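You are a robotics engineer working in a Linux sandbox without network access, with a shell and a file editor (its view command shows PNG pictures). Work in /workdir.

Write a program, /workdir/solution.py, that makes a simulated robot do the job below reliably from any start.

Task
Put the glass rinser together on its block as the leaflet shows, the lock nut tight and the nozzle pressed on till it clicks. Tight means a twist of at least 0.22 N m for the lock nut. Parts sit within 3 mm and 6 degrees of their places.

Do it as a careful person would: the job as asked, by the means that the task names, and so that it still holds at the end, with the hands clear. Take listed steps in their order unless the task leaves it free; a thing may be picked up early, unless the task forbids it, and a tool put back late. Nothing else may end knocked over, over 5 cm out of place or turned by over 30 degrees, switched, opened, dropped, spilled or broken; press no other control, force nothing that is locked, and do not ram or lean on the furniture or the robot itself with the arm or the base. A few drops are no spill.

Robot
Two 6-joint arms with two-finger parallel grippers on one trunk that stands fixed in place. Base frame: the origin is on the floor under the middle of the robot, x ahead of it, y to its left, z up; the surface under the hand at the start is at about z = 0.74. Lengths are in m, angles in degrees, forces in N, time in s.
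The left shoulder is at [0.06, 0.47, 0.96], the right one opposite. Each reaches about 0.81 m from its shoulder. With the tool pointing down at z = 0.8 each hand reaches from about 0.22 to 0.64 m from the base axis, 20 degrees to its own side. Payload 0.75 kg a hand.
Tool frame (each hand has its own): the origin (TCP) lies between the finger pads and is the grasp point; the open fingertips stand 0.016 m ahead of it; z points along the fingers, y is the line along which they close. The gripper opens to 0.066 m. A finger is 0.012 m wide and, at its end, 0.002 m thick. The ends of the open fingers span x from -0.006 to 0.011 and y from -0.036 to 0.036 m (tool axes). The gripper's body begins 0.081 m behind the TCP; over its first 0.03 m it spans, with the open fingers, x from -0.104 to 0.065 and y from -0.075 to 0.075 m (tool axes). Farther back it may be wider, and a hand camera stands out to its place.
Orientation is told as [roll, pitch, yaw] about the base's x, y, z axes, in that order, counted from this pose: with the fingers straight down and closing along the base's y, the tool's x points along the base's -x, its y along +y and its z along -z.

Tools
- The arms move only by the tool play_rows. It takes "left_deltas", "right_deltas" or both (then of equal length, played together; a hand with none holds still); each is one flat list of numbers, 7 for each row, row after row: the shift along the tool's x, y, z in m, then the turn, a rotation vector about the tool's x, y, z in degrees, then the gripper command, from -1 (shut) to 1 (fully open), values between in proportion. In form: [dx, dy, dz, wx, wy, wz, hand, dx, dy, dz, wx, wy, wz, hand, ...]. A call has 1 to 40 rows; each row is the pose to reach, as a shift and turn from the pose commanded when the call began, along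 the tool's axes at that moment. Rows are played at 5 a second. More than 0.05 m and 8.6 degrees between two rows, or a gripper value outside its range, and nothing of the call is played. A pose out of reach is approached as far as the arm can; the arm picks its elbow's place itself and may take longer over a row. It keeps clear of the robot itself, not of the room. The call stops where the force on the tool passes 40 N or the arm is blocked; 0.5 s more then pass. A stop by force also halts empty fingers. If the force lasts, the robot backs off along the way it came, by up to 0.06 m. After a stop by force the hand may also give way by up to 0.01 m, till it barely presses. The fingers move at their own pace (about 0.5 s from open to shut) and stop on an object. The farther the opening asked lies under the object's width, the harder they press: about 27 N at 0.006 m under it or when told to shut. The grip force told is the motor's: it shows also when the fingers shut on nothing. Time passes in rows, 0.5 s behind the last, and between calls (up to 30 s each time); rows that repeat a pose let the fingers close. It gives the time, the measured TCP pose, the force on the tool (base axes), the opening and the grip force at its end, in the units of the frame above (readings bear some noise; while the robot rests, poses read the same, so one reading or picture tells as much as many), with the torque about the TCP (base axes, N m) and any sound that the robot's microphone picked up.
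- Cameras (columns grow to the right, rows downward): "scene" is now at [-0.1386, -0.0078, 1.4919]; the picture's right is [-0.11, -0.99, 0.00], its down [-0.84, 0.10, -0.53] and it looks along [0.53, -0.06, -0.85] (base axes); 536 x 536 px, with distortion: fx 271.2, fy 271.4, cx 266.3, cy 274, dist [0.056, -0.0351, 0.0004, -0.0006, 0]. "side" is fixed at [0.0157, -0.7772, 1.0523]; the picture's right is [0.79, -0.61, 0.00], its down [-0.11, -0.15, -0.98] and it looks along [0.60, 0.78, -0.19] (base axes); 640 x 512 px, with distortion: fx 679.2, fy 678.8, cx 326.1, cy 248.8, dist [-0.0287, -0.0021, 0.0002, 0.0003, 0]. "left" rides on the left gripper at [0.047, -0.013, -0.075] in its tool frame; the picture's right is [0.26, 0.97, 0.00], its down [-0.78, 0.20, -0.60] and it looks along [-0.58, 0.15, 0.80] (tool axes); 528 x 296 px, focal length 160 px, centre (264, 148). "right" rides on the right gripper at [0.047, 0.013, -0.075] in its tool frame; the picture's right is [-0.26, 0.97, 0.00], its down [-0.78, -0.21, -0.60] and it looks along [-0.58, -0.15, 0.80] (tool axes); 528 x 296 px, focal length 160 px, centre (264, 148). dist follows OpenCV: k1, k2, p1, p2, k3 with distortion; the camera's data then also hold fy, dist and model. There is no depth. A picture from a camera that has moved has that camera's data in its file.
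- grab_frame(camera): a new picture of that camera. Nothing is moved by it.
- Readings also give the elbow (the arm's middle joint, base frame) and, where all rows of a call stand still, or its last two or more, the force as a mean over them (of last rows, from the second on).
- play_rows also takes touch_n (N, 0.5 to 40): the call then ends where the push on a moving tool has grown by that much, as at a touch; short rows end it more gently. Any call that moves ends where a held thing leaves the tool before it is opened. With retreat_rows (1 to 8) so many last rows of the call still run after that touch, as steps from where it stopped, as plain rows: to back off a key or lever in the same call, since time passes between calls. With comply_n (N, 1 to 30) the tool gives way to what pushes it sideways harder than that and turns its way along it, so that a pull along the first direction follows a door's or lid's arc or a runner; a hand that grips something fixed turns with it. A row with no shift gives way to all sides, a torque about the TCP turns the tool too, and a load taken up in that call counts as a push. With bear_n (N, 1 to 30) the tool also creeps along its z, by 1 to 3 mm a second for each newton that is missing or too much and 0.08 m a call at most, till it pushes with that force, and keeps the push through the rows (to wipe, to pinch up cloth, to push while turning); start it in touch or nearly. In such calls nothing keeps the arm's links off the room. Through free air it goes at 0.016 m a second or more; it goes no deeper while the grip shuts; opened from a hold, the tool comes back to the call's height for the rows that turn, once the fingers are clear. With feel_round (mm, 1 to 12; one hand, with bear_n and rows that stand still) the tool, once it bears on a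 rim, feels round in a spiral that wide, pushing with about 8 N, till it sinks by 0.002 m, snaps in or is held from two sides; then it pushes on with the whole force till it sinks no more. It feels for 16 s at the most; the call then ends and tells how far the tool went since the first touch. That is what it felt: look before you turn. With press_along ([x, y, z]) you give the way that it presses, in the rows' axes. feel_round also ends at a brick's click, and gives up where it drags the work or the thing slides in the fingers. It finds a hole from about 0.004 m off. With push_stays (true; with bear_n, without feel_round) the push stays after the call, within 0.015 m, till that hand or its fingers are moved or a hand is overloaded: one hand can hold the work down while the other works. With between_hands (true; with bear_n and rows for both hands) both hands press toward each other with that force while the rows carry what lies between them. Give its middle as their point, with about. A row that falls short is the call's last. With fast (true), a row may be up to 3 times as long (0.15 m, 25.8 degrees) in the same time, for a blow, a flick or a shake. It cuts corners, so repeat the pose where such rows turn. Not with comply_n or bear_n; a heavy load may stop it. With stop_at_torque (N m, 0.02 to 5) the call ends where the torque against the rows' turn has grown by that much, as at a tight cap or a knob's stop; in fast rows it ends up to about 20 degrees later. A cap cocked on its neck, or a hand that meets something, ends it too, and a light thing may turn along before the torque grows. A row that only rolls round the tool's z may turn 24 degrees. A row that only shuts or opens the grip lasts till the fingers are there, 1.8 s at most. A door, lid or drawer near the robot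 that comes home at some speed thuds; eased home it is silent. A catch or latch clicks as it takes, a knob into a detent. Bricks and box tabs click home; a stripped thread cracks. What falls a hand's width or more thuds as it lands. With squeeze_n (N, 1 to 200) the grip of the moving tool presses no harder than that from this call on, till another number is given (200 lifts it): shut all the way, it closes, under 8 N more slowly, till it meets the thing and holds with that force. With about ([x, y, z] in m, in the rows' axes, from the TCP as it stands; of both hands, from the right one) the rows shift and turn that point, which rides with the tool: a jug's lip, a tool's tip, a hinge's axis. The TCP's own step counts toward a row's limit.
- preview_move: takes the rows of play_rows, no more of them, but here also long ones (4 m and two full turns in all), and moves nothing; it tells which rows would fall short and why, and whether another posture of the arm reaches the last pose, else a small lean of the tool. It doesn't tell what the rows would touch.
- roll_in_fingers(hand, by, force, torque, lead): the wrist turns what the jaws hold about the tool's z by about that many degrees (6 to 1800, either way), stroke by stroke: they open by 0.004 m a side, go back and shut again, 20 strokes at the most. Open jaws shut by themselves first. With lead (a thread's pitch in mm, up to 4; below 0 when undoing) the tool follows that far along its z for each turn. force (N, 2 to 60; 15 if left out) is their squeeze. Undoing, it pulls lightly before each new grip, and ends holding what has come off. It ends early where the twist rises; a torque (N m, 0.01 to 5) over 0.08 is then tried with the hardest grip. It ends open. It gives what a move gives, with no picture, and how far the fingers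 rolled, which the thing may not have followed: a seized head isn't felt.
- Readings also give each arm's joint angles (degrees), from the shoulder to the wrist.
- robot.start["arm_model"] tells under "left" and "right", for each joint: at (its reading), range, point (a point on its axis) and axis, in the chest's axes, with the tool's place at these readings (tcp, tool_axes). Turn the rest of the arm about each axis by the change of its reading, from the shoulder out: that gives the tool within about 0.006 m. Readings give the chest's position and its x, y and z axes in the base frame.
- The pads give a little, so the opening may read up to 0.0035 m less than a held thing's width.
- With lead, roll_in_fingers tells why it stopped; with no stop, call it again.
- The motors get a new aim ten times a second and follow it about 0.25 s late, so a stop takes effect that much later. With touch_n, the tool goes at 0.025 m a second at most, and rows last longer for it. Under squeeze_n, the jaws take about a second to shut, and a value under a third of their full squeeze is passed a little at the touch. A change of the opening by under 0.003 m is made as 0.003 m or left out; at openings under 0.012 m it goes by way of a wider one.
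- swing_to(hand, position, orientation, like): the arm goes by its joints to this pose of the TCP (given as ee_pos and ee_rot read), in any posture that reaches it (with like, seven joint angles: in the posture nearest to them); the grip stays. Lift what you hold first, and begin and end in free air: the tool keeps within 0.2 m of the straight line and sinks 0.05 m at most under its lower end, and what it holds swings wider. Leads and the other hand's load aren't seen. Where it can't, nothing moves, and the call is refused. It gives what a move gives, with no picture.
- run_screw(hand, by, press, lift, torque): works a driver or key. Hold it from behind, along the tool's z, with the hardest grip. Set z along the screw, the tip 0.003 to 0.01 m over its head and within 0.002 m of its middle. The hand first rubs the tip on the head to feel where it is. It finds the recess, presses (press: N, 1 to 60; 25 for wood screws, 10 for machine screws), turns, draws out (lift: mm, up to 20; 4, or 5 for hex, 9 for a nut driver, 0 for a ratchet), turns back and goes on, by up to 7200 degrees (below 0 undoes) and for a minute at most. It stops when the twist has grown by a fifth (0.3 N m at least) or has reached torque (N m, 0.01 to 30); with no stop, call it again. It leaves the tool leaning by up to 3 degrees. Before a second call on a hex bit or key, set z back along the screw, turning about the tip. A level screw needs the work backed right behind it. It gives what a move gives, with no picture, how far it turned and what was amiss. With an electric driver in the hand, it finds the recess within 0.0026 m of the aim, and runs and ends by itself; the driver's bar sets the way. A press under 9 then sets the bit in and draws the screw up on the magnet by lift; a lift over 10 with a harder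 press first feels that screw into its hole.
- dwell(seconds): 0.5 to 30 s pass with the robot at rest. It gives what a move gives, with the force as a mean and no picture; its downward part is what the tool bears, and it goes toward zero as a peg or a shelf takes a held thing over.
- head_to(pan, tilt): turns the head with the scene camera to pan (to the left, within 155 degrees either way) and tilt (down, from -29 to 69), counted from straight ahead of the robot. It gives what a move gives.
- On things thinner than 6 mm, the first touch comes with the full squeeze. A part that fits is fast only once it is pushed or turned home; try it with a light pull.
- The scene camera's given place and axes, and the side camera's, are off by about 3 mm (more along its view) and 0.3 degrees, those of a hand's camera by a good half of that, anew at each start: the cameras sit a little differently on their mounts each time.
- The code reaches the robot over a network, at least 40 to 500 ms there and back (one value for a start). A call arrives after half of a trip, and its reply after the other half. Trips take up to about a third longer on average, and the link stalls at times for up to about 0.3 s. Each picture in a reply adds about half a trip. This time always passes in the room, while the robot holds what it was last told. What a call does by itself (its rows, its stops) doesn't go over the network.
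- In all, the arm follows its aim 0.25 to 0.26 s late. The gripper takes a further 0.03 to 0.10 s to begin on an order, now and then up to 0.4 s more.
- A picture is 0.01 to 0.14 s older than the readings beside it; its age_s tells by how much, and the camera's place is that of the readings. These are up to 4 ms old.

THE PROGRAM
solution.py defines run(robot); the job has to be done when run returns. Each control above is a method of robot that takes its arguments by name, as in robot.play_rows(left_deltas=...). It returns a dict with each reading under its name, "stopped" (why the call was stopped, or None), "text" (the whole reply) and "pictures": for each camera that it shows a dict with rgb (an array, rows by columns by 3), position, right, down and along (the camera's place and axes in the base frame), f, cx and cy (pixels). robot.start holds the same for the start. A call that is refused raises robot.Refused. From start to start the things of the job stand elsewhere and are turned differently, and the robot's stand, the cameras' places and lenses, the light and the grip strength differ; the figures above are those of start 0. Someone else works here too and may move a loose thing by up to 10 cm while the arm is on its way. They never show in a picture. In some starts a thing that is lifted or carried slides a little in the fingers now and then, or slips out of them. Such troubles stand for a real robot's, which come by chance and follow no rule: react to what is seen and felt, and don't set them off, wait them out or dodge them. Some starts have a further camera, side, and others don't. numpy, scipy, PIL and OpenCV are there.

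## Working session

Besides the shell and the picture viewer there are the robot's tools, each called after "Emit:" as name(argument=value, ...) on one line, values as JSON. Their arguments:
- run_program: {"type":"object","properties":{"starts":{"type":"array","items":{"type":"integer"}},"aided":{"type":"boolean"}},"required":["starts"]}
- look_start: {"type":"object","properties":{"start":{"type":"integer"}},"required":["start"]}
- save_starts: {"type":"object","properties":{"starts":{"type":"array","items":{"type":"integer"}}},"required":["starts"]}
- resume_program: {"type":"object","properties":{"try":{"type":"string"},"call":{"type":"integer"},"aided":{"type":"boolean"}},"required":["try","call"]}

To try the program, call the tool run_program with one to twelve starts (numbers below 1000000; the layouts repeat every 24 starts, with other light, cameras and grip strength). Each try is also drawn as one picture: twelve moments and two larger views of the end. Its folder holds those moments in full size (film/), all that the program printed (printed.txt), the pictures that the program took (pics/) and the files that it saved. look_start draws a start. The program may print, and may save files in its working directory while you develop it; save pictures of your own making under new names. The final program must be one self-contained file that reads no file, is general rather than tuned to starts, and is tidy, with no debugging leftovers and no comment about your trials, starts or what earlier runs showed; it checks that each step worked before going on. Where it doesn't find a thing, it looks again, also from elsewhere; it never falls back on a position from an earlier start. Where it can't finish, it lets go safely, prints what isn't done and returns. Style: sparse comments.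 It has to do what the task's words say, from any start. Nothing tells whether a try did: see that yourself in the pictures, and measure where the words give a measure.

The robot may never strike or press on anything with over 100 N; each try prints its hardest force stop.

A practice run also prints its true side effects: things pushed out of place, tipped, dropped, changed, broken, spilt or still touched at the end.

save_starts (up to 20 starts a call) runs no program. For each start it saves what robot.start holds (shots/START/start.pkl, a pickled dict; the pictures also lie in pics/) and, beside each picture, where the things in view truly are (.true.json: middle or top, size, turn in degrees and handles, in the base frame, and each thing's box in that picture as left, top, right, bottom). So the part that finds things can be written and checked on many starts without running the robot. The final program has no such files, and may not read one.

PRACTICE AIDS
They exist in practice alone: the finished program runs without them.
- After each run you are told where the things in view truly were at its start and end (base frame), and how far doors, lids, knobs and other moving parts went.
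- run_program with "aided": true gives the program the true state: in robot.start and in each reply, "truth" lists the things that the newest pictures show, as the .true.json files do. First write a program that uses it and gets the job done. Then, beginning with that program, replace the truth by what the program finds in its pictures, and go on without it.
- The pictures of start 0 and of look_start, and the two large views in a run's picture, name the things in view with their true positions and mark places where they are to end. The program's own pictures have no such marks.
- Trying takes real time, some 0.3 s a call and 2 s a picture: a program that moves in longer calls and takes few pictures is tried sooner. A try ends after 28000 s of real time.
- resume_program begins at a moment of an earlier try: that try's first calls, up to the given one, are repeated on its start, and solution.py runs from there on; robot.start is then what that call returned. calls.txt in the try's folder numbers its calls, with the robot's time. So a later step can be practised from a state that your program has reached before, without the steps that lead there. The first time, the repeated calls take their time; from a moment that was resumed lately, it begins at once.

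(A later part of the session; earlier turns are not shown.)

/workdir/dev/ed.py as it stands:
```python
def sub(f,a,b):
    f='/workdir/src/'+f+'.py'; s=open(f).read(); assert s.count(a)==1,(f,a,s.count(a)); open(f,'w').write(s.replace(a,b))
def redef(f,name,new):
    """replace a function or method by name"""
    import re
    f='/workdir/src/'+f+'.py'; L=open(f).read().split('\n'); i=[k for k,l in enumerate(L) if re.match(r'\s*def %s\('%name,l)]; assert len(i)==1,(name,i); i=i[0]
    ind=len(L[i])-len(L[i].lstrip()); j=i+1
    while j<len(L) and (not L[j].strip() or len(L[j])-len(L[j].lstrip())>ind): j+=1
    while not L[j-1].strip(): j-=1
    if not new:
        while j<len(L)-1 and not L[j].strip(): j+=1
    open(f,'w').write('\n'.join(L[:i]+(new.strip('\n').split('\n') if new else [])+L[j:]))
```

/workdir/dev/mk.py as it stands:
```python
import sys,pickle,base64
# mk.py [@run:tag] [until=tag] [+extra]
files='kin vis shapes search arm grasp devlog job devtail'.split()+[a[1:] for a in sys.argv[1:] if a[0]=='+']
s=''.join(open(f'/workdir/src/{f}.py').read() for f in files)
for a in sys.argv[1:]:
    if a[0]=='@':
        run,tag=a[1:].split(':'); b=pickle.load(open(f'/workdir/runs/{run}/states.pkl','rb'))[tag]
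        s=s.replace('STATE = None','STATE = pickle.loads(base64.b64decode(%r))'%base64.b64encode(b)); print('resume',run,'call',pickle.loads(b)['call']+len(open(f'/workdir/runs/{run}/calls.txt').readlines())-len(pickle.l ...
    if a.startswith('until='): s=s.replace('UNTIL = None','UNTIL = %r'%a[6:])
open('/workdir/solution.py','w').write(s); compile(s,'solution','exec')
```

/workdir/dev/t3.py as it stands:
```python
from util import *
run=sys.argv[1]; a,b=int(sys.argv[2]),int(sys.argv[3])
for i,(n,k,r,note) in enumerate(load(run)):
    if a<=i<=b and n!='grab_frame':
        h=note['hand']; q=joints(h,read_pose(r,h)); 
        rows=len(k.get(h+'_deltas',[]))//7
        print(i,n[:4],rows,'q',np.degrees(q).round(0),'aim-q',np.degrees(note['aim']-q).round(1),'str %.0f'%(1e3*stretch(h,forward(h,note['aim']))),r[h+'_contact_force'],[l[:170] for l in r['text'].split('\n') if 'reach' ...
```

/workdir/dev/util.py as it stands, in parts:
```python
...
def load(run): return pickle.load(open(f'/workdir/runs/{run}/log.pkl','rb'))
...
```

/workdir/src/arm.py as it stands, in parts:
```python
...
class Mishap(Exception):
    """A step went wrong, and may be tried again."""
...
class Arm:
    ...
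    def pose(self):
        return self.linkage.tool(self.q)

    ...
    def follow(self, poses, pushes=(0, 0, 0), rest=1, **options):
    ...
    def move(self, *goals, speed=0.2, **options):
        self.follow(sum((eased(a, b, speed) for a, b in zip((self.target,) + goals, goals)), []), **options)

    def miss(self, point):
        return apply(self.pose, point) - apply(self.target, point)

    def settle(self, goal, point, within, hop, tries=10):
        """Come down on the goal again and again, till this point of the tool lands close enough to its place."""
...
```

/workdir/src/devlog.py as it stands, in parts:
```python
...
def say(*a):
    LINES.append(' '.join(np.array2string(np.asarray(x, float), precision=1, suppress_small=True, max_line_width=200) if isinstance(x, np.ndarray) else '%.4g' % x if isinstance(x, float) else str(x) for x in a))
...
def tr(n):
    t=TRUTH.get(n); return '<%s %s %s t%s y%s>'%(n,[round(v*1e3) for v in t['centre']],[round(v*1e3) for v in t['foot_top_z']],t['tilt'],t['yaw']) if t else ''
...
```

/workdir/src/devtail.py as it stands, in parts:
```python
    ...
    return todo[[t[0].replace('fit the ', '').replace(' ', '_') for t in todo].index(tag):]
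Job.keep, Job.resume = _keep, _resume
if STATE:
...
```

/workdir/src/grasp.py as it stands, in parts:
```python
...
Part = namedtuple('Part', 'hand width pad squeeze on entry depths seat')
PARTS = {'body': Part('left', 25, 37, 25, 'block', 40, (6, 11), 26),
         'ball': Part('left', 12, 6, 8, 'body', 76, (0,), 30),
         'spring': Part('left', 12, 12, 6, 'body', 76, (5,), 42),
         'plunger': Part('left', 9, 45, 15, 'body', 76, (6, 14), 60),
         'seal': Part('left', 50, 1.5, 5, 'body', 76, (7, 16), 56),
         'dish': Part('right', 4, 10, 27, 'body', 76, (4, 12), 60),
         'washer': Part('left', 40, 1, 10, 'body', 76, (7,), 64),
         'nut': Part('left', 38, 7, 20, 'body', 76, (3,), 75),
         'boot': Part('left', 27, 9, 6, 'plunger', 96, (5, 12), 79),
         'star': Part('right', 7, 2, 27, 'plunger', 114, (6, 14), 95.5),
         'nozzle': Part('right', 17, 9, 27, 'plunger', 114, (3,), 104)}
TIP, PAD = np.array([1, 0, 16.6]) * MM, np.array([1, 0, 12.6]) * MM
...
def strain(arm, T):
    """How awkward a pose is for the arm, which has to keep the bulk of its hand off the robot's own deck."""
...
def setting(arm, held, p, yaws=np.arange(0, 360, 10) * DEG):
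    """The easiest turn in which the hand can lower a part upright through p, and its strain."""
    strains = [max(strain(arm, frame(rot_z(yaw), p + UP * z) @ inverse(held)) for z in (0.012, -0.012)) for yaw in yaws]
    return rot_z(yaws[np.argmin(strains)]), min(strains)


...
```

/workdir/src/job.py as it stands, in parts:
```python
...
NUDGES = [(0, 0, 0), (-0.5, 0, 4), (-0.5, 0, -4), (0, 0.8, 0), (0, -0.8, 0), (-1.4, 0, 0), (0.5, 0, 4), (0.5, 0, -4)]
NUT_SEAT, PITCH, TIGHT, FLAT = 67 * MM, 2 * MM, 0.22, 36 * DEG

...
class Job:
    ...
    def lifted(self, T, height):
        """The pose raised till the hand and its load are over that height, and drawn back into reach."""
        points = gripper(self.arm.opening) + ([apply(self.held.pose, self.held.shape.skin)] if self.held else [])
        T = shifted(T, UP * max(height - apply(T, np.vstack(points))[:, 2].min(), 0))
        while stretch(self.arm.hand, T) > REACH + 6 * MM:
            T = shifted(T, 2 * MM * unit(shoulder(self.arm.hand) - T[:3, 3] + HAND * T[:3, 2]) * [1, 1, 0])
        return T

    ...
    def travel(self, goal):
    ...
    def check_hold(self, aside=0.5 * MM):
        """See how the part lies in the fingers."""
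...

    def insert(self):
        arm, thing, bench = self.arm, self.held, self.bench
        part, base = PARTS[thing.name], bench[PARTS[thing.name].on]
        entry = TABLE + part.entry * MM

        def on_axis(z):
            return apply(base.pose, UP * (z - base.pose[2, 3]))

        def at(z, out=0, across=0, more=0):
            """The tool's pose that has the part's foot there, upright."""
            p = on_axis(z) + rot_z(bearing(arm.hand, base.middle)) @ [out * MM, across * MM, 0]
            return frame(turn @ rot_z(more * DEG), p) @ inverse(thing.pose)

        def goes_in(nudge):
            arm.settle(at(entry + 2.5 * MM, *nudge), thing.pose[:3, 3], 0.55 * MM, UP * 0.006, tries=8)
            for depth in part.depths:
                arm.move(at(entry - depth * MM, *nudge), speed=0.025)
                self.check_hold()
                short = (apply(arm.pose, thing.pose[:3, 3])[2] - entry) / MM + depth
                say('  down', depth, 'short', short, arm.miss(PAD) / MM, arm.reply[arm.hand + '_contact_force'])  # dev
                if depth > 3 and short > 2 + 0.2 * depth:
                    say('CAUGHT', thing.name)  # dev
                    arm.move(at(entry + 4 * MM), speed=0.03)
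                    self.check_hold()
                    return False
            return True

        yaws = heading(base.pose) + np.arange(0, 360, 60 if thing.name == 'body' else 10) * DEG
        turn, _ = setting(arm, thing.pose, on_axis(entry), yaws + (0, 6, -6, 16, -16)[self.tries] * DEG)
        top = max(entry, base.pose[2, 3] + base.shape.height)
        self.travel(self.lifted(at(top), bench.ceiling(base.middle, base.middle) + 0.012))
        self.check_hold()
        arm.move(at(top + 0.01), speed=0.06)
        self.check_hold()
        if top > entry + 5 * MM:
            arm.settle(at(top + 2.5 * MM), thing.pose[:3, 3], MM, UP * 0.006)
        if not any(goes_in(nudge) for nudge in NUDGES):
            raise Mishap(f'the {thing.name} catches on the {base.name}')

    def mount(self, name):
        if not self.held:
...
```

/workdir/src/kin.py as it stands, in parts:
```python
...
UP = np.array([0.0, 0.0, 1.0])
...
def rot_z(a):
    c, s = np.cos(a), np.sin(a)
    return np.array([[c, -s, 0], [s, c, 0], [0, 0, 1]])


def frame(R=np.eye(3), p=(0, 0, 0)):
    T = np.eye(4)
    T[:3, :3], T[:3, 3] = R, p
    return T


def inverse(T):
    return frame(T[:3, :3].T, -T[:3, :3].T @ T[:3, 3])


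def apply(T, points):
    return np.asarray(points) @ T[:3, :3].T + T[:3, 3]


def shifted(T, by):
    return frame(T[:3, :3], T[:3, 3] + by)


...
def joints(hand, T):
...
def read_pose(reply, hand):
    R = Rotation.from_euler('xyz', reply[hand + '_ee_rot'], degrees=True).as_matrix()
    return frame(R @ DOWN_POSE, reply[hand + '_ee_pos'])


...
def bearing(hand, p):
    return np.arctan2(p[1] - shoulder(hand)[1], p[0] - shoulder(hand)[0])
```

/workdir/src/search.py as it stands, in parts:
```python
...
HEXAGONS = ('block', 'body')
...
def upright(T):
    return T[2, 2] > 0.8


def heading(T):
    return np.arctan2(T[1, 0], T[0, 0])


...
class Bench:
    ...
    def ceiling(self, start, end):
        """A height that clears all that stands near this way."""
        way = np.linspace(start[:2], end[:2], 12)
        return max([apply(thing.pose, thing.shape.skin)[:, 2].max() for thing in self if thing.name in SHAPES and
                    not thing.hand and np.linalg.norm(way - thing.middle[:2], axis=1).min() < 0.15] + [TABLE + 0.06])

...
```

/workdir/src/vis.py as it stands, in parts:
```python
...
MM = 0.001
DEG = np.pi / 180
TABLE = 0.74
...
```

```bash
cd /workdir/src; mkdir -p ../bak/045; cp *.py ../bak/045/; cat > /tmp/e.py <<'E'
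exec(open('../dev/ed.py').read())
redef('job','insert','''
    def insert(self):
        arm, thing, bench = self.arm, self.held, self.bench
        part, base = PARTS[thing.name], bench[PARTS[thing.name].on]
        entry, hexagonal = TABLE + part.entry * MM, thing.name in HEXAGONS

        def on_axis(z):
            return apply(base.pose, UP * (z - base.pose[2, 3]))

        def at(z, out=0, across=0, more=0):
            """The tool's pose that has the part's foot there, upright."""
            p = on_axis(z) + rot_z(bearing(arm.hand, base.middle)) @ [out * MM, across * MM, 0]
            return frame(turn @ rot_z(more * DEG), p) @ inverse(thing.pose)

        def stir(start, end, nudge):
            """Go down in small circles, which works the part off the steps in the shank and the pocket."""
            t = np.linspace(0, 1, 31)[1:]
            circles = np.c_[STIR * np.cos(10 * np.pi * t), STIR * np.sin(10 * np.pi * t), 6 * hexagonal * np.sin(4 * np.pi * t)]
            fade = np.clip(8 * np.minimum(t, 1 - t), 0, 1)
            arm.follow([at(entry - (start + s * (end - start)) * MM, *(nudge + f * c)) for s, f, c in zip(t, fade, circles)])

        def goes_in(nudge):
            above, hold = at(entry + 2.5 * MM, *nudge), thing.pose
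            arm.settle(above, hold[:3, 3], 0.55 * MM, UP * 0.006, tries=8)
            arm.move(at(entry - part.depths[0] * MM, *nudge), speed=0.02)
            for start, end in zip(part.depths, part.depths[1:]):
                stir(start, end, nudge)
                self.check_hold()
                short = (apply(arm.pose, thing.pose[:3, 3])[2] - entry) / MM + end
                say('  down', end, 'short', short, arm.miss(PAD) / MM, arm.reply[arm.hand + '_contact_force'], tr(thing.name), tr(base.name))  # dev
                if short > 2 + 0.2 * end or hold[:3, 2] @ thing.pose[:3, 2] < np.cos(12 * DEG):
                    say('CAUGHT', thing.name)  # dev
                    arm.move(shifted(above, UP * 3 * MM), speed=0.03)
                    self.check_hold()
                    return False
            return True

        yaws = heading(base.pose) + np.arange(0, 360, 60 if hexagonal else 10) * DEG
        turn, _ = setting(arm, thing.pose, on_axis(entry), yaws + (0, 6, -6, 16, -16)[self.tries] * DEG)
        top = max(entry, base.pose[2, 3] + base.shape.height)
        self.travel(self.lifted(at(top), bench.ceiling(base.middle, base.middle) + 0.012))
        self.check_hold()
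        arm.move(at(top + 0.01), speed=0.06)
        self.check_hold()
        if top > entry + 5 * MM:
            arm.settle(at(top + 2.5 * MM), thing.pose[:3, 3], MM, UP * 0.006)
        self.trial(goes_in, at, entry)  # dev
        for nudge in NUDGES:
            if strain(arm, at(entry)) < np.inf and goes_in(nudge):
                return
        raise Mishap(f'the {thing.name} catches on the {base.name}')
''')
sub('job',"NUT_SEAT, PITCH,","STIR = 2\nNUT_SEAT, PITCH,")
sub('grasp',"40, (6, 11), 26","40, (3, 7, 11), 26")
sub('grasp',"76, (6, 14), 60","76, (3, 7, 14), 60")
sub('grasp',"76, (7, 16), 56","76, (2.5, 7, 16), 56")
sub('grasp',"76, (4, 12), 60","76, (2.5, 7, 12), 60")
sub('grasp',"76, (7,), 64","76, (2.5, 7), 64")
sub('grasp',"96, (5, 12), 79","96, (4, 12), 79")
sub('grasp',"114, (6, 14), 95.5","114, (3, 7, 14), 95.5")
sub('devtail',"Job.keep, Job.resume = _keep, _resume","Job.keep, Job.resume, Job.trial = _keep, _resume, lambda *a: None")
E
python3 /tmp/e.py; grep -n "HEXAGONS" *.py | head -3; cat > exp24.py <<'E'

def _trial(self, goes_in, at, entry):
    for nudge in [(0,0,0),(1,0,0),(-1,0,3),(0,1,-3),(0,-1,0),(0.7,0.7,5),(-0.7,-0.7,-5),(0,0,0)]:
        ok = goes_in(nudge)
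        say('TRIAL', nudge, ok)
        if ok:
            self.arm.move(at(entry + 6 * MM), speed=0.02); self.check_hold()
    raise SystemExit
Job.trial = _trial
E
python3 ../dev/mk.py @045_start100:body_held +exp24
```

```text
devtail.py:7:    return s + (' yawerr %.0f' % wrap(heading(P) / DEG - T['yaw'], 60) if t.name in HEXAGONS else '')
job.py:378:        entry, hexagonal = TABLE + part.entry * MM, thing.name in HEXAGONS
search.py:11:HEXAGONS = ('block', 'body')
resume 045_start100 call 73
```

Emit:
resume_program(try="045_start100", call=73, aided=true)

```text
start 100: the program ran to its end; ended at 432 s after 109 calls; force stops 0; side effects: gr body is still touched; picture: runs/046_start100/film.png
truly, at the start (base frame, m): holding block middle [0.529, 0.097, 0.76], turned 100.0 degrees; valve body middle [0.439, 0.231, 0.769], turned -18.0 degrees; valve ball middle [0.417, 0.315, 0.75], turned 58.0 degrees; valve spring middle [0.498, 0.405, 0.753], turned -155.0 degrees; plunger middle [0.611, 0.34, 0.771], turned -175.0 degrees; rubber seal middle [0.538, 0.307, 0.755], turned -90.0 degrees; drip dish middle [0.593, -0.165, 0.754], turned -90.0 degrees; fibre washer middle [0.538, 0.229, 0.754], turned -90.0 degrees; rubber boot middle [0.472, 0.468, 0.748], turned -173.0 degrees; press star middle [0.472, -0.073, 0.76], turned -90.0 degrees; lock nut middle [0.608, 0.277, 0.75], turned 61.0 degrees; spray nozzle middle [0.463, -0.185, 0.756], turned -90.0 degrees; parts tray middle [0.538, 0.305, 0.748], turned -90.0 degrees; parts tray middle [0.538, -0.125, 0.751], turned -90.0 degrees; glass rinser leaflet middle [0.811, 0.186, 0.873], turned -88.0 degrees
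truly, at the end (base frame, m): holding block middle [0.343, 0.009, 0.76], turned 129.0 degrees; valve body middle [0.343, 0.009, 0.809], turned -49.0 degrees; valve ball middle [0.417, 0.315, 0.75], turned 58.0 degrees; valve spring middle [0.498, 0.405, 0.753], turned -155.0 degrees; plunger middle [0.611, 0.34, 0.771], turned -175.0 degrees; rubber seal middle [0.538, 0.307, 0.755], turned -90.0 degrees; drip dish middle [0.594, -0.166, 0.754], turned -90.0 degrees; fibre washer middle [0.538, 0.229, 0.754], turned -90.0 degrees; rubber boot middle [0.472, 0.468, 0.748], turned -173.0 degrees; press star middle [0.473, -0.074, 0.76], turned -90.0 degrees; lock nut middle [0.608, 0.277, 0.75], turned 61.0 degrees; spray nozzle middle [0.464, -0.186, 0.756], turned -90.0 degrees; parts tray middle [0.539, -0.126, 0.751], turned -90.0 degrees; parts tray middle [0.538, 0.305, 0.748], turned -90.0 degrees
```

```bash
cd /workdir; grep "  down\|TRIAL\|Error\|  ! " runs/046_start100/dev.txt | cut -c1-190; cd src; python3 ../dev/mk.py @045_start93:seal_held +exp24
```

```text
  down 7 short -1.27 [-0.5  0.7 -1.4] [5.6, -8.8, -3.0] <body [343, 9, 796] [771, 821] t0 y-50.0> <block [343, 9, 760] [740, 780] t0 y129.0>
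  down 11 short 1.321 [-0.6  0.1  1.3] [-1.8, 2.2, -3.5] <body [342, 9, 794] [769, 819] t0 y-49.0> <block [343, 9, 760] [740, 780] t0 y130.0>
TRIAL (0, 0, 0) True
  down 7 short 2.566 [ 0.5 -0.9  2.5] [-1.1, 2.3, -3.7] <body [344, 7, 799] [774, 825] t1 y-49.0> <block [343, 7, 760] [740, 780] t0 y129.0>
  down 11 short 0.6598 [-0.5 -0.5  0.6] [0.5, -2.5, -4.0] <body [343, 7, 793] [768, 819] t0 y-49.0> <block [343, 7, 760] [740, 780] t0 y129.0>
TRIAL (1, 0, 0) True
  down 7 short 3.252 [ 0.6 -2.8  3.2] [2.0, -2.7, -2.7] <body [343, 7, 800] [775, 826] t1 y-46.0> <block [343, 7, 760] [740, 780] t0 y133.0>
  down 11 short 3.2 [ 0.8 -2.7  3. ] [4.8, -9.1, -3.1] <body [343, 7, 796] [771, 821] t0 y-46.0> <block [343, 7, 760] [740, 780] t0 y132.0>
TRIAL (-1, 0, 3) True
  down 7 short 2.99 [ 0.  -1.   2.8] [4.7, -7.1, -2.2] <body [344, 8, 800] [775, 825] t1 y-52.0> <block [343, 8, 760] [740, 780] t0 y127.0>
  down 11 short 3.303 [-0.1 -0.6  3.5] [1.3, -3.2, -4.0] <body [343, 9, 796] [771, 821] t1 y-53.0> <block [343, 8, 760] [740, 780] t0 y126.0>
TRIAL (0, 1, -3) True
  down 7 short 1.081 [1.2 0.4 0.9] [3.0, -7.5, -4.6] <body [343, 9, 798] [773, 823] t0 y-49.0> <block [343, 8, 760] [740, 780] t0 y129.0>
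  down 11 short 1.63 [ 1.2 -0.1  1.6] [1.9, -3.7, -2.8] <body [343, 8, 794] [769, 819] t0 y-50.0> <block [343, 8, 760] [740, 780] t0 y129.0>
TRIAL (0, -1, 0) True
  down 7 short 2.623 [ 0.1 -1.9  2.5] [5.0, -8.3, -1.8] <body [344, 7, 799] [774, 825] t2 y-46.0> <block [343, 8, 760] [740, 780] t0 y130.0>
  down 11 short 0.3322 [-0.3 -1.6  0.2] [3.6, -6.3, -2.9] <body [343, 7, 793] [768, 818] t0 y-44.0> <block [343, 7, 760] [740, 780] t0 y134.0>
TRIAL (0.7, 0.7, 5) True
  down 7 short 4.136 [ 1.2 -0.3  4.1] [4.0, -6.2, -3.3] <body [343, 9, 801] [776, 826] t1 y-54.0> <block [343, 9, 760] [740, 780] t0 y125.0>
TRIAL (-0.7, -0.7, -5) False
  down 7 short 2.179 [ 0.8 -0.4  1.9] [1.1, -0.7, -2.0] <body [344, 8, 799] [774, 824] t1 y-49.0> <block [343, 9, 760] [740, 780] t0 y129.0>
  down 11 short 0.4821 [-0.3  0.5  0.4] [1.2, -2.7, -2.9] <body [343, 9, 793] [768, 818] t0 y-49.0> <block [343, 9, 760] [740, 780] t0 y129.0>
TRIAL (0, 0, 0) True
resume 045_start93 call 193
```

```bash
cd /workdir/src; cat > /tmp/e.py <<'E'
exec(open('../dev/ed.py').read())
sub('job',"""                stir(start, end, nudge)
""","""                stir(start, end - 2.5, nudge)
                arm.move(at(entry - end * MM, *nudge), speed=0.008)
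""")
sub('grasp',"40, (3, 7, 11), 26","40, (3, 9), 26")
sub('grasp',"76, (3, 7, 14), 60","76, (3, 10), 60")
sub('grasp',"76, (2.5, 7, 16), 56","76, (2, 8, 16), 56")
sub('grasp',"76, (2.5, 7, 12), 60","76, (2.5, 11), 60")
sub('grasp',"76, (2.5, 7), 64","76, (2.5, 8), 64")
sub('grasp',"96, (4, 12), 79","96, (5, 12), 79")
sub('grasp',"114, (3, 7, 14), 95.5","114, (2, 8, 14), 95.5")
E
python3 /tmp/e.py;  python3 ../dev/mk.py @045_start93:seal_held +exp24
```

```text
resume 045_start93 call 193
```

Emit:
resume_program(try="045_start93", call=193, aided=true)

```text
start 93: the program ran to its end; ended at 642 s after 107 calls; force stops 0; side effects: gr seal is still touched; picture: runs/047_start93/film.png
truly, at the start (base frame, m): holding block middle [0.502, -0.011, 0.76], turned -92.0 degrees; valve body middle [0.458, 0.135, 0.769], turned -90.0 degrees; valve ball middle [0.629, 0.276, 0.75], turned -70.0 degrees; valve spring middle [0.415, 0.224, 0.753], turned -108.0 degrees; plunger middle [0.498, 0.365, 0.767], turned -9.0 degrees; rubber seal middle [0.538, 0.207, 0.755], turned -90.0 degrees; drip dish middle [0.592, -0.272, 0.754], turned -95.0 degrees; fibre washer middle [0.538, 0.129, 0.754], turned -90.0 degrees; rubber boot middle [0.608, 0.212, 0.752], turned 78.0 degrees; press star middle [0.48, -0.17, 0.76], turned -95.0 degrees; lock nut middle [0.57, 0.367, 0.746], turned 172.0 degrees; spray nozzle middle [0.461, -0.28, 0.756], turned -95.0 degrees; parts tray middle [0.538, 0.205, 0.748], turned -90.0 degrees; parts tray middle [0.541, -0.227, 0.751], turned -95.0 degrees
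truly, at the end (base frame, m): holding block middle [0.342, 0.009, 0.76], turned -97.0 degrees; valve body middle [0.342, 0.01, 0.791], turned -100.0 degrees; valve ball middle [0.343, 0.009, 0.776], turned -105.0 degrees; valve spring middle [0.342, 0.01, 0.791], turned -153.0 degrees; plunger middle [0.341, 0.01, 0.827], turned -41.0 degrees; rubber seal middle [0.343, 0.009, 0.829], turned -156.0 degrees; drip dish middle [0.592, -0.272, 0.754], turned -95.0 degrees; fibre washer middle [0.538, 0.129, 0.754], turned -90.0 degrees; rubber boot middle [0.608, 0.212, 0.752], turned 78.0 degrees; press star middle [0.48, -0.17, 0.76], turned -95.0 degrees; lock nut middle [0.57, 0.367, 0.746], turned 172.0 degrees; spray nozzle middle [0.461, -0.28, 0.756], turned -95.0 degrees; parts tray middle [0.538, 0.205, 0.748], turned -90.0 degrees; parts tray middle [0.541, -0.227, 0.751], turned -95.0 degrees
```

```bash
cd /workdir; grep "  down\|TRIAL\|Error\|  ! " runs/047_*/dev.txt | cut -c1-150; cd src; python3 ../dev/mk.py @045_start90:washer_held +exp24
```

```text
  down 8 short 0.3398 [0.2 0.3 1. ] [0.1, -0.2, 1.4] <seal [342, 10, 810] [807, 814] t4 y-153.0> <body [342, 10, 791] [766, 816] t0 y-99.0>
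  down 16 short 1.516 [0.2 0.4 1.5] [-1.4, 0.7, 2.0] <seal [342, 10, 803] [800, 807] t3 y-153.0> <body [342, 10, 791] [766, 816] t0 y-100.0>
TRIAL (0, 0, 0) True
  down 8 short -0.359 [-1.4  1.2 -0.7] [-2.4, 2.6, 0.6] <seal [341, 10, 808] [806, 811] t1 y-153.0> <body [342, 10, 791] [766, 816] t0 y-99.0>
  down 16 short 1.008 [-0.2 -0.1  0.9] [-0.1, 0.4, 1.6] <seal [343, 9, 802] [800, 804] t1 y-153.0> <body [342, 9, 791] [766, 816] t0 y-100.0>
TRIAL (1, 0, 0) True
  down 8 short 0.1521 [ 0.9 -0.5 -0. ] [-0.4, 0.6, 2.8] <seal [342, 10, 809] [806, 812] t2 y-150.0> <body [342, 10, 791] [766, 816] t0 y-100.0>
  down 16 short -1.208 [ 0.1 -0.6 -0.4] [-1.5, 0.8, 2.1] <seal [342, 10, 800] [796, 805] t5 y-150.0> <body [342, 10, 791] [766, 816] t0 y-100.0>
TRIAL (-1, 0, 3) True
  down 8 short 2.176 [-0.3 -0.5  1.4] [0.7, -3.1, 2.7] <seal [343, 10, 811] [804, 819] t13 y-158.0> <body [342, 10, 791] [766, 816] t0 y-100.0>
TRIAL (0, 1, -3) False
  down 8 short 0.05341 [0.9 1.  0.7] [-0.8, -0.8, 2.6] <seal [342, 10, 810] [808, 812] t0 y-154.0> <body [342, 10, 791] [766, 816] t0 y-99.0>
  down 16 short 1.541 [0.3 1.1 0.7] [-0.7, 0.0, 1.6] <seal [342, 10, 803] [800, 806] t2 y-154.0> <body [342, 10, 791] [766, 816] t0 y-99.0>
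TRIAL (0, -1, 0) True
  down 8 short -0.04402 [-0.2  0.8 -0.3] [-1.2, 0.3, 2.4] <seal [343, 10, 809] [806, 812] t3 y-149.0> <body [342, 10, 791] [766, 816] t0 y-99.0>
  down 16 short 0.2986 [0.2 0.1 0.5] [0.0, -0.8, 1.6] <seal [343, 10, 801] [799, 804] t1 y-150.0> <body [342, 10, 791] [766, 816] t0 y-98.0>
TRIAL (0.7, 0.7, 5) True
  down 8 short 0.6932 [ 0.8  1.4 -0.4] [-1.5, 0.8, 1.7] <seal [342, 11, 809] [801, 817] t14 y-160.0> <body [342, 11, 792] [765, 818] t2 y-97.0>
  down 16 short -0.5347 [1.6 0.4 0.4] [1.1, -1.5, 2.8] <seal [343, 10, 801] [797, 805] t4 y-161.0> <body [342, 10, 791] [766, 816] t0 y-98.0>
TRIAL (-0.7, -0.7, -5) False
  down 8 short -0.3583 [ 0.1  0.8 -0.2] [-3.6, 3.1, 2.3] <seal [342, 10, 809] [806, 812] t2 y-156.0> <body [342, 10, 791] [766, 816] t0 y-99.0>
  down 16 short -0.9492 [ 0.1  0.2 -0.8] [0.3, -2.3, 1.0] <seal [342, 10, 800] [798, 803] t0 y-156.0> <body [342, 9, 791] [766, 816] t0 y-101.0>
TRIAL (0, 0, 0) True
resume 045_start90 call 289
```

```bash
cd /workdir/src; cat > /tmp/e.py <<'E'
exec(open('../dev/ed.py').read())
redef('job','insert','''
    def stir(self, at, start, end):
        """Go down in small circles, which works a part off the steps in the shank, the pocket and its own hole."""
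        t = np.linspace(0, 1, 31)[1:]
        circles = np.c_[2 * np.cos(10 * np.pi * t), 2 * np.sin(10 * np.pi * t), 6 * np.sin(4 * np.pi * t) * (self.held.name in HEXAGONS)]
        circles *= np.clip(8 * np.minimum(t, 1 - t), 0, 1)[:, None]
        self.arm.follow([at(start + s * (end - 2.5 - start), *circle) for s, circle in zip(t, circles)], rest=0)
        self.arm.move(at(end), speed=0.008)

    def goes_in(self, entry):
        """Lead the held part down from the pose in which it meets the stack. If it catches, come back up."""
        arm, thing = self.arm, self.held
        hold, depths = inverse(thing.pose), PARTS[thing.name].depths

        def at(depth, x=0, y=0, turn=0):
            return entry @ frame(rot_z(turn * DEG), np.array([x, y, -depth]) * MM) @ hold

        arm.settle(at(-2.5), thing.pose[:3, 3], 0.65 * MM, UP * 0.006, tries=8)
        arm.move(at(depths[0]), speed=0.02)
        for start, end in zip(depths, depths[1:]):
            self.stir(at, start, end)
            self.check_hold()
            short = (arm.pose @ thing.pose - entry)[2, 3] / MM + end
            say('  down', end, 'short', short, arm.miss(PAD) / MM, arm.reply[arm.hand + '_contact_force'], tr(thing.name), tr(PARTS[thing.name].on))  # dev
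            if short > 2 + 0.2 * end:
                say('CAUGHT', thing.name)  # dev
                arm.move(at(-6), speed=0.03)
                self.check_hold()
                return False
        return True

    def insert(self):
        arm, thing, bench = self.arm, self.held, self.bench
        base, entry = bench[PARTS[thing.name].on], TABLE + PARTS[thing.name].entry * MM

        def on_axis(z):
            return apply(base.pose, UP * (z - base.pose[2, 3]))

        def at(z):
            return frame(turn, on_axis(z)) @ inverse(thing.pose)

        yaws = heading(base.pose) + np.arange(0, 360, 60 if thing.name in HEXAGONS else 10) * DEG
        turn, _ = setting(arm, thing.pose, on_axis(entry), yaws + (0, 8, -8, 20, -20)[self.tries] * DEG)
        top = max(entry, base.pose[2, 3] + base.shape.height)
        self.travel(self.lifted(at(top), bench.ceiling(base.middle, base.middle) + 0.012))
        self.check_hold()
        arm.move(at(top + 0.01), speed=0.06)
        self.check_hold()
        if top > entry + 5 * MM:
            arm.settle(at(top + 2.5 * MM), thing.pose[:3, 3], MM, UP * 0.006)
        self.trial(frame(turn, on_axis(entry)))  # dev
        for x, y in NUDGES:
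            if strain(arm, at(entry)) < np.inf and self.goes_in(frame(turn, on_axis(entry) + [x * MM, y * MM, 0])):
                return
        raise Mishap(f'the {thing.name} catches on the {base.name}')
''')
sub('job',"STIR = 2\n","")
s=open('job.py').read()
import re
s=re.sub(r"# Where a part is tried while.*\nNUDGES = .*\n","# Where a part is tried while it catches, in mm.\nNUDGES = [(0, 0), (1.2, 0), (-0.6, 1), (-0.6, -1)]\n",s)
open('job.py','w').write(s)
E
python3 /tmp/e.py; cat > exp24.py <<'E'

def _trial(self, entry):
    for x, y, t in [(0,0,0),(1,0,0),(-1,0,3),(0,1,-3),(0,-1,0),(0.7,0.7,5),(-0.7,-0.7,-5),(0,0,0)]:
        ok = self.goes_in(shifted(entry @ frame(rot_z(t * DEG)), [x * MM, y * MM, 0]))
        say('TRIAL', (x, y, t), ok)
        if ok:
            self.arm.move(shifted(self.arm.target, UP * (PARTS[self.held.name].depths[-1] + 6) * MM), speed=0.02); self.check_hold()
    raise SystemExit
Job.trial = _trial
E
python3 ../dev/mk.py @045_start90:washer_held +exp24
```

```text
resume 045_start90 call 289
```

Emit:
resume_program(try="045_start90", call=289, aided=true)

```text
start 90: the program ran to its end; ended at 810 s after 82 calls; force stops 0; side effects: gr washer is still touched; picture: runs/048_start90/film.png
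truly, at the start (base frame, m): holding block middle [0.452, -0.068, 0.76], turned 83.0 degrees; valve body middle [0.468, 0.183, 0.769], turned 97.0 degrees; valve spring middle [0.412, 0.263, 0.753], turned 162.0 degrees; plunger middle [0.516, 0.295, 0.767], turned 116.0 degrees; rubber seal middle [0.538, 0.157, 0.755], turned -90.0 degrees; drip dish middle [0.593, -0.315, 0.754], turned -90.0 degrees; fibre washer middle [0.538, 0.079, 0.754], turned -90.0 degrees; rubber boot middle [0.651, 0.184, 0.752], turned -45.0 degrees; press star middle [0.472, -0.223, 0.76], turned -90.0 degrees; lock nut middle [0.615, 0.251, 0.75], turned 164.0 degrees; spray nozzle middle [0.463, -0.335, 0.756], turned -90.0 degrees; parts tray middle [0.538, -0.275, 0.751], turned -90.0 degrees; parts tray middle [0.538, 0.155, 0.748], turned -90.0 degrees
truly, at the end (base frame, m): holding block middle [0.347, -0.004, 0.76], turned 73.0 degrees; valve body middle [0.347, -0.005, 0.791], turned 73.0 degrees; valve spring middle [0.346, -0.005, 0.791], turned -151.0 degrees; plunger middle [0.348, -0.003, 0.827], turned 43.0 degrees; rubber seal middle [0.347, -0.004, 0.798], turned -148.0 degrees; drip dish middle [0.347, -0.005, 0.81], turned -49.0 degrees; fibre washer middle [0.346, -0.005, 0.825], turned -57.0 degrees; rubber boot middle [0.651, 0.184, 0.752], turned -45.0 degrees; press star middle [0.472, -0.223, 0.76], turned -90.0 degrees; lock nut middle [0.615, 0.251, 0.75], turned 164.0 degrees; spray nozzle middle [0.463, -0.335, 0.756], turned -90.0 degrees; parts tray middle [0.538, 0.155, 0.748], turned -90.0 degrees; parts tray middle [0.538, -0.275, 0.751], turned -90.0 degrees
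```

```bash
cd /workdir; grep "  down\|TRIAL\|Error\|  ! " runs/048_*/dev.txt | cut -c1-150
```

```text
  down 8 short 5.101 [ 1.2 -0.8  4.8] [0.6, 0.4, 9.5] <washer [348, -5, 814] [812, 816] t1 y-57.0> <body [347, -5, 791] [766, 816] t0 y73.0>
TRIAL (0, 0, 0) False
  down 8 short 5.003 [-0.4 -1.   5.1] [-1.4, 3.8, 7.8] <washer [347, -5, 814] [812, 816] t1 y-57.0> <body [347, -5, 791] [766, 816] t0 y73.0>
TRIAL (1, 0, 0) False
  down 8 short 5.19 [ 1.8 -1.2  5.1] [-1.7, 3.5, 8.6] <washer [348, -5, 814] [812, 816] t1 y-54.0> <body [347, -5, 791] [766, 816] t0 y73.0>
TRIAL (-1, 0, 3) False
  down 8 short 5.267 [ 0.6 -1.7  5. ] [-0.2, 1.8, 8.6] <washer [347, -5, 814] [812, 816] t1 y-60.0> <body [347, -4, 791] [766, 816] t0 y73.0>
TRIAL (0, 1, -3) False
  down 8 short 5.404 [ 0.5 -0.3  5.2] [-0.2, 1.8, 11.4] <washer [347, -5, 814] [812, 816] t1 y-57.0> <body [347, -5, 791] [766, 816] t0 y73.0>
TRIAL (0, -1, 0) False
  down 8 short 4.929 [ 0.3 -2.   4.8] [-2.3, 4.0, 10.2] <washer [348, -5, 814] [812, 816] t1 y-52.0> <body [347, -5, 791] [766, 816] t0 y73.0>
TRIAL (0.7, 0.7, 5) False
  down 8 short 5.224 [ 0.3 -0.3  5.2] [-1.1, 3.2, 7.7] <washer [346, -5, 814] [812, 816] t1 y-62.0> <body [347, -5, 791] [766, 816] t0 y73.0>
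TRIAL (-0.7, -0.7, -5) False
  down 8 short 5.02 [-0.1 -1.5  5. ] [-0.9, 1.8, 8.9] <washer [347, -5, 814] [812, 816] t1 y-57.0> <body [347, -5, 791] [766, 816] t0 y73.0>
TRIAL (0, 0, 0) False
```

```bash
cd /workdir/dev; python3 t3.py 048_start90 8 14; cat > t4.py <<'E'
from util import *
for d in sorted(glob.glob('/workdir/runs/045_start*')):
    run=os.path.basename(d); best=None
    for i,(n,k,r,note) in enumerate(load(run)):
        if note.get('tag')!='washer_held': continue
        if n!='grab_frame': last=r
        else:
            T={t['name']:t for t in r.get('truth',[])}
            w=T.get('fibre washer')
            if w and .806<w['centre'][2]<.817 and best is None:
                P=read_pose(last,'left'); best=1
                print(run[9:],w['centre'],'q',np.degrees(joints('left',P)).round(0),'z',P[:3,2].round(2),'y',P[:3,1].round(2),'plunger',(np.array(T['plunger']['centre'])-w['centre'])*1e3,T['plunger']['tilt'],last['left_grip_width'])
E
python3 t4.py; ls ../runs/048_start90/film | head -20
```

```text
9 play 5 q [-58.  37.  81.  -3.  44.  -4.] aim-q [-0.3 -0.4 -0.3  0.1  0.1 -0.4] str 497 [1.1, -0.2, 2.4] []
10 play 5 q [-58.  37.  81.  -3.  45.  -5.] aim-q [-0.2 -0.5 -0.  -0.2 -0.4  0.1] str 496 [1.5, -1.0, 1.9] []
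11 play 5 q [-58.  37.  82.  -3.  44.  -5.] aim-q [-0.2 -0.4 -0.2 -0.  -0.2 -0. ] str 496 [1.6, -2.1, 1.2] []
12 play 3 q [-58.  37.  82.  -3.  44.  -5.] aim-q [-0.1 -0.5 -0.1 -0.1 -0.3 -0. ] str 495 [-0.5, 0.5, 3.4] []
13 play 30 q [-58.  37.  82.  -3.  43.  -4.] aim-q [-0.3 -1.8  0.   0.  -0.4 -0.3] str 495 [3.8, -4.9, 0.0] []
14 play 4 q [-58.  37.  82.  -3.  43.  -5.] aim-q [-0.2  0.  -0.1 -0.2 -0.4  0.1] str 495 [0.6, 0.4, 9.5] []
101 [0.344, 0.007, 0.815] q [-58.  46.  63.  -2.  70.   2.] z [-0.02 -0.04 -1.  ] y [ 0.86  0.51 -0.04] plunger [ 1.  0. 12.] 4 0.0376
84 [0.347, 0.002, 0.814] q [-59.  38.  82.   1.  44.   5.] z [ 0.16 -0.23 -0.96] y [0.9  0.43 0.04] plunger [ 0.  2. 13.] 4 0.0376
87 [0.336, 0.004, 0.812] q [-59.  35.  88.   2.  39.  -9.] z [ 0.18 -0.25 -0.95] y [ 0.78  0.63 -0.02] plunger [ 1.  1. 15.] 3 0.0377
90 [0.347, -0.005, 0.814] q [-58.  37.  82.  -3.  44.  -4.] z [ 0.13 -0.28 -0.95] y [ 0.79  0.61 -0.07] plunger [ 1.  2. 13.] 4 0.0377
92 [0.34, 0.007, 0.814] q [-60.  44.  68.   2.  64.   5.] z [ 0.06 -0.06 -1.  ] y [0.91 0.41 0.03] plunger [-2.  2. 13.] 3 0.0377
93 [0.342, 0.009, 0.81] q [-57.  44.  67.  -4.  66.  -5.] z [-0.04 -0.07 -1.  ] y [ 0.77  0.64 -0.07] plunger [-2.  1. 17.] 5 0.0377
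95 [0.345, 0.002, 0.808] q [-57.  43.  69.  -3.  61.   2.] z [ 0.01 -0.11 -0.99] y [ 0.85  0.53 -0.05] plunger [-1.  2. 19.] 4 0.0376
96 [0.34, 0.007, 0.812] q [-60.  35.  87.   3.  38.   7.] z [ 0.19 -0.28 -0.94] y [0.93 0.37 0.08] plunger [ 1.  1. 15.] 3 0.0377
97 [0.34, 0.006, 0.811] q [-58.  46.  65.  -4.  68.   1.] z [-0.04 -0.07 -1.  ] y [ 0.84  0.54 -0.07] plunger [ 0. -2. 16.] 3 0.0376
98 [0.344, 0.01, 0.811] q [-59.  47.  62.   1.  71.   2.] z [ 0.02  0.01 -1.  ] y [0.88 0.48 0.02] plunger [ 0.  0. 16.] 4 0.0376
99 [0.341, 0.003, 0.816] q [-60.  47.  62.  -1.  70.   3.] z [ 0.   -0.03 -1.  ] y [ 0.89  0.46 -0.01] plunger [ 3.  2. 11.] 4 0.0374
00_0s.png
01_27s.png
02_51s.png
03_117s.png
04_149s.png
05_208s.png
06_262s.png
07_329s.png
08_412s.png
09_548s.png
10_681s.png
11_810s.png
```

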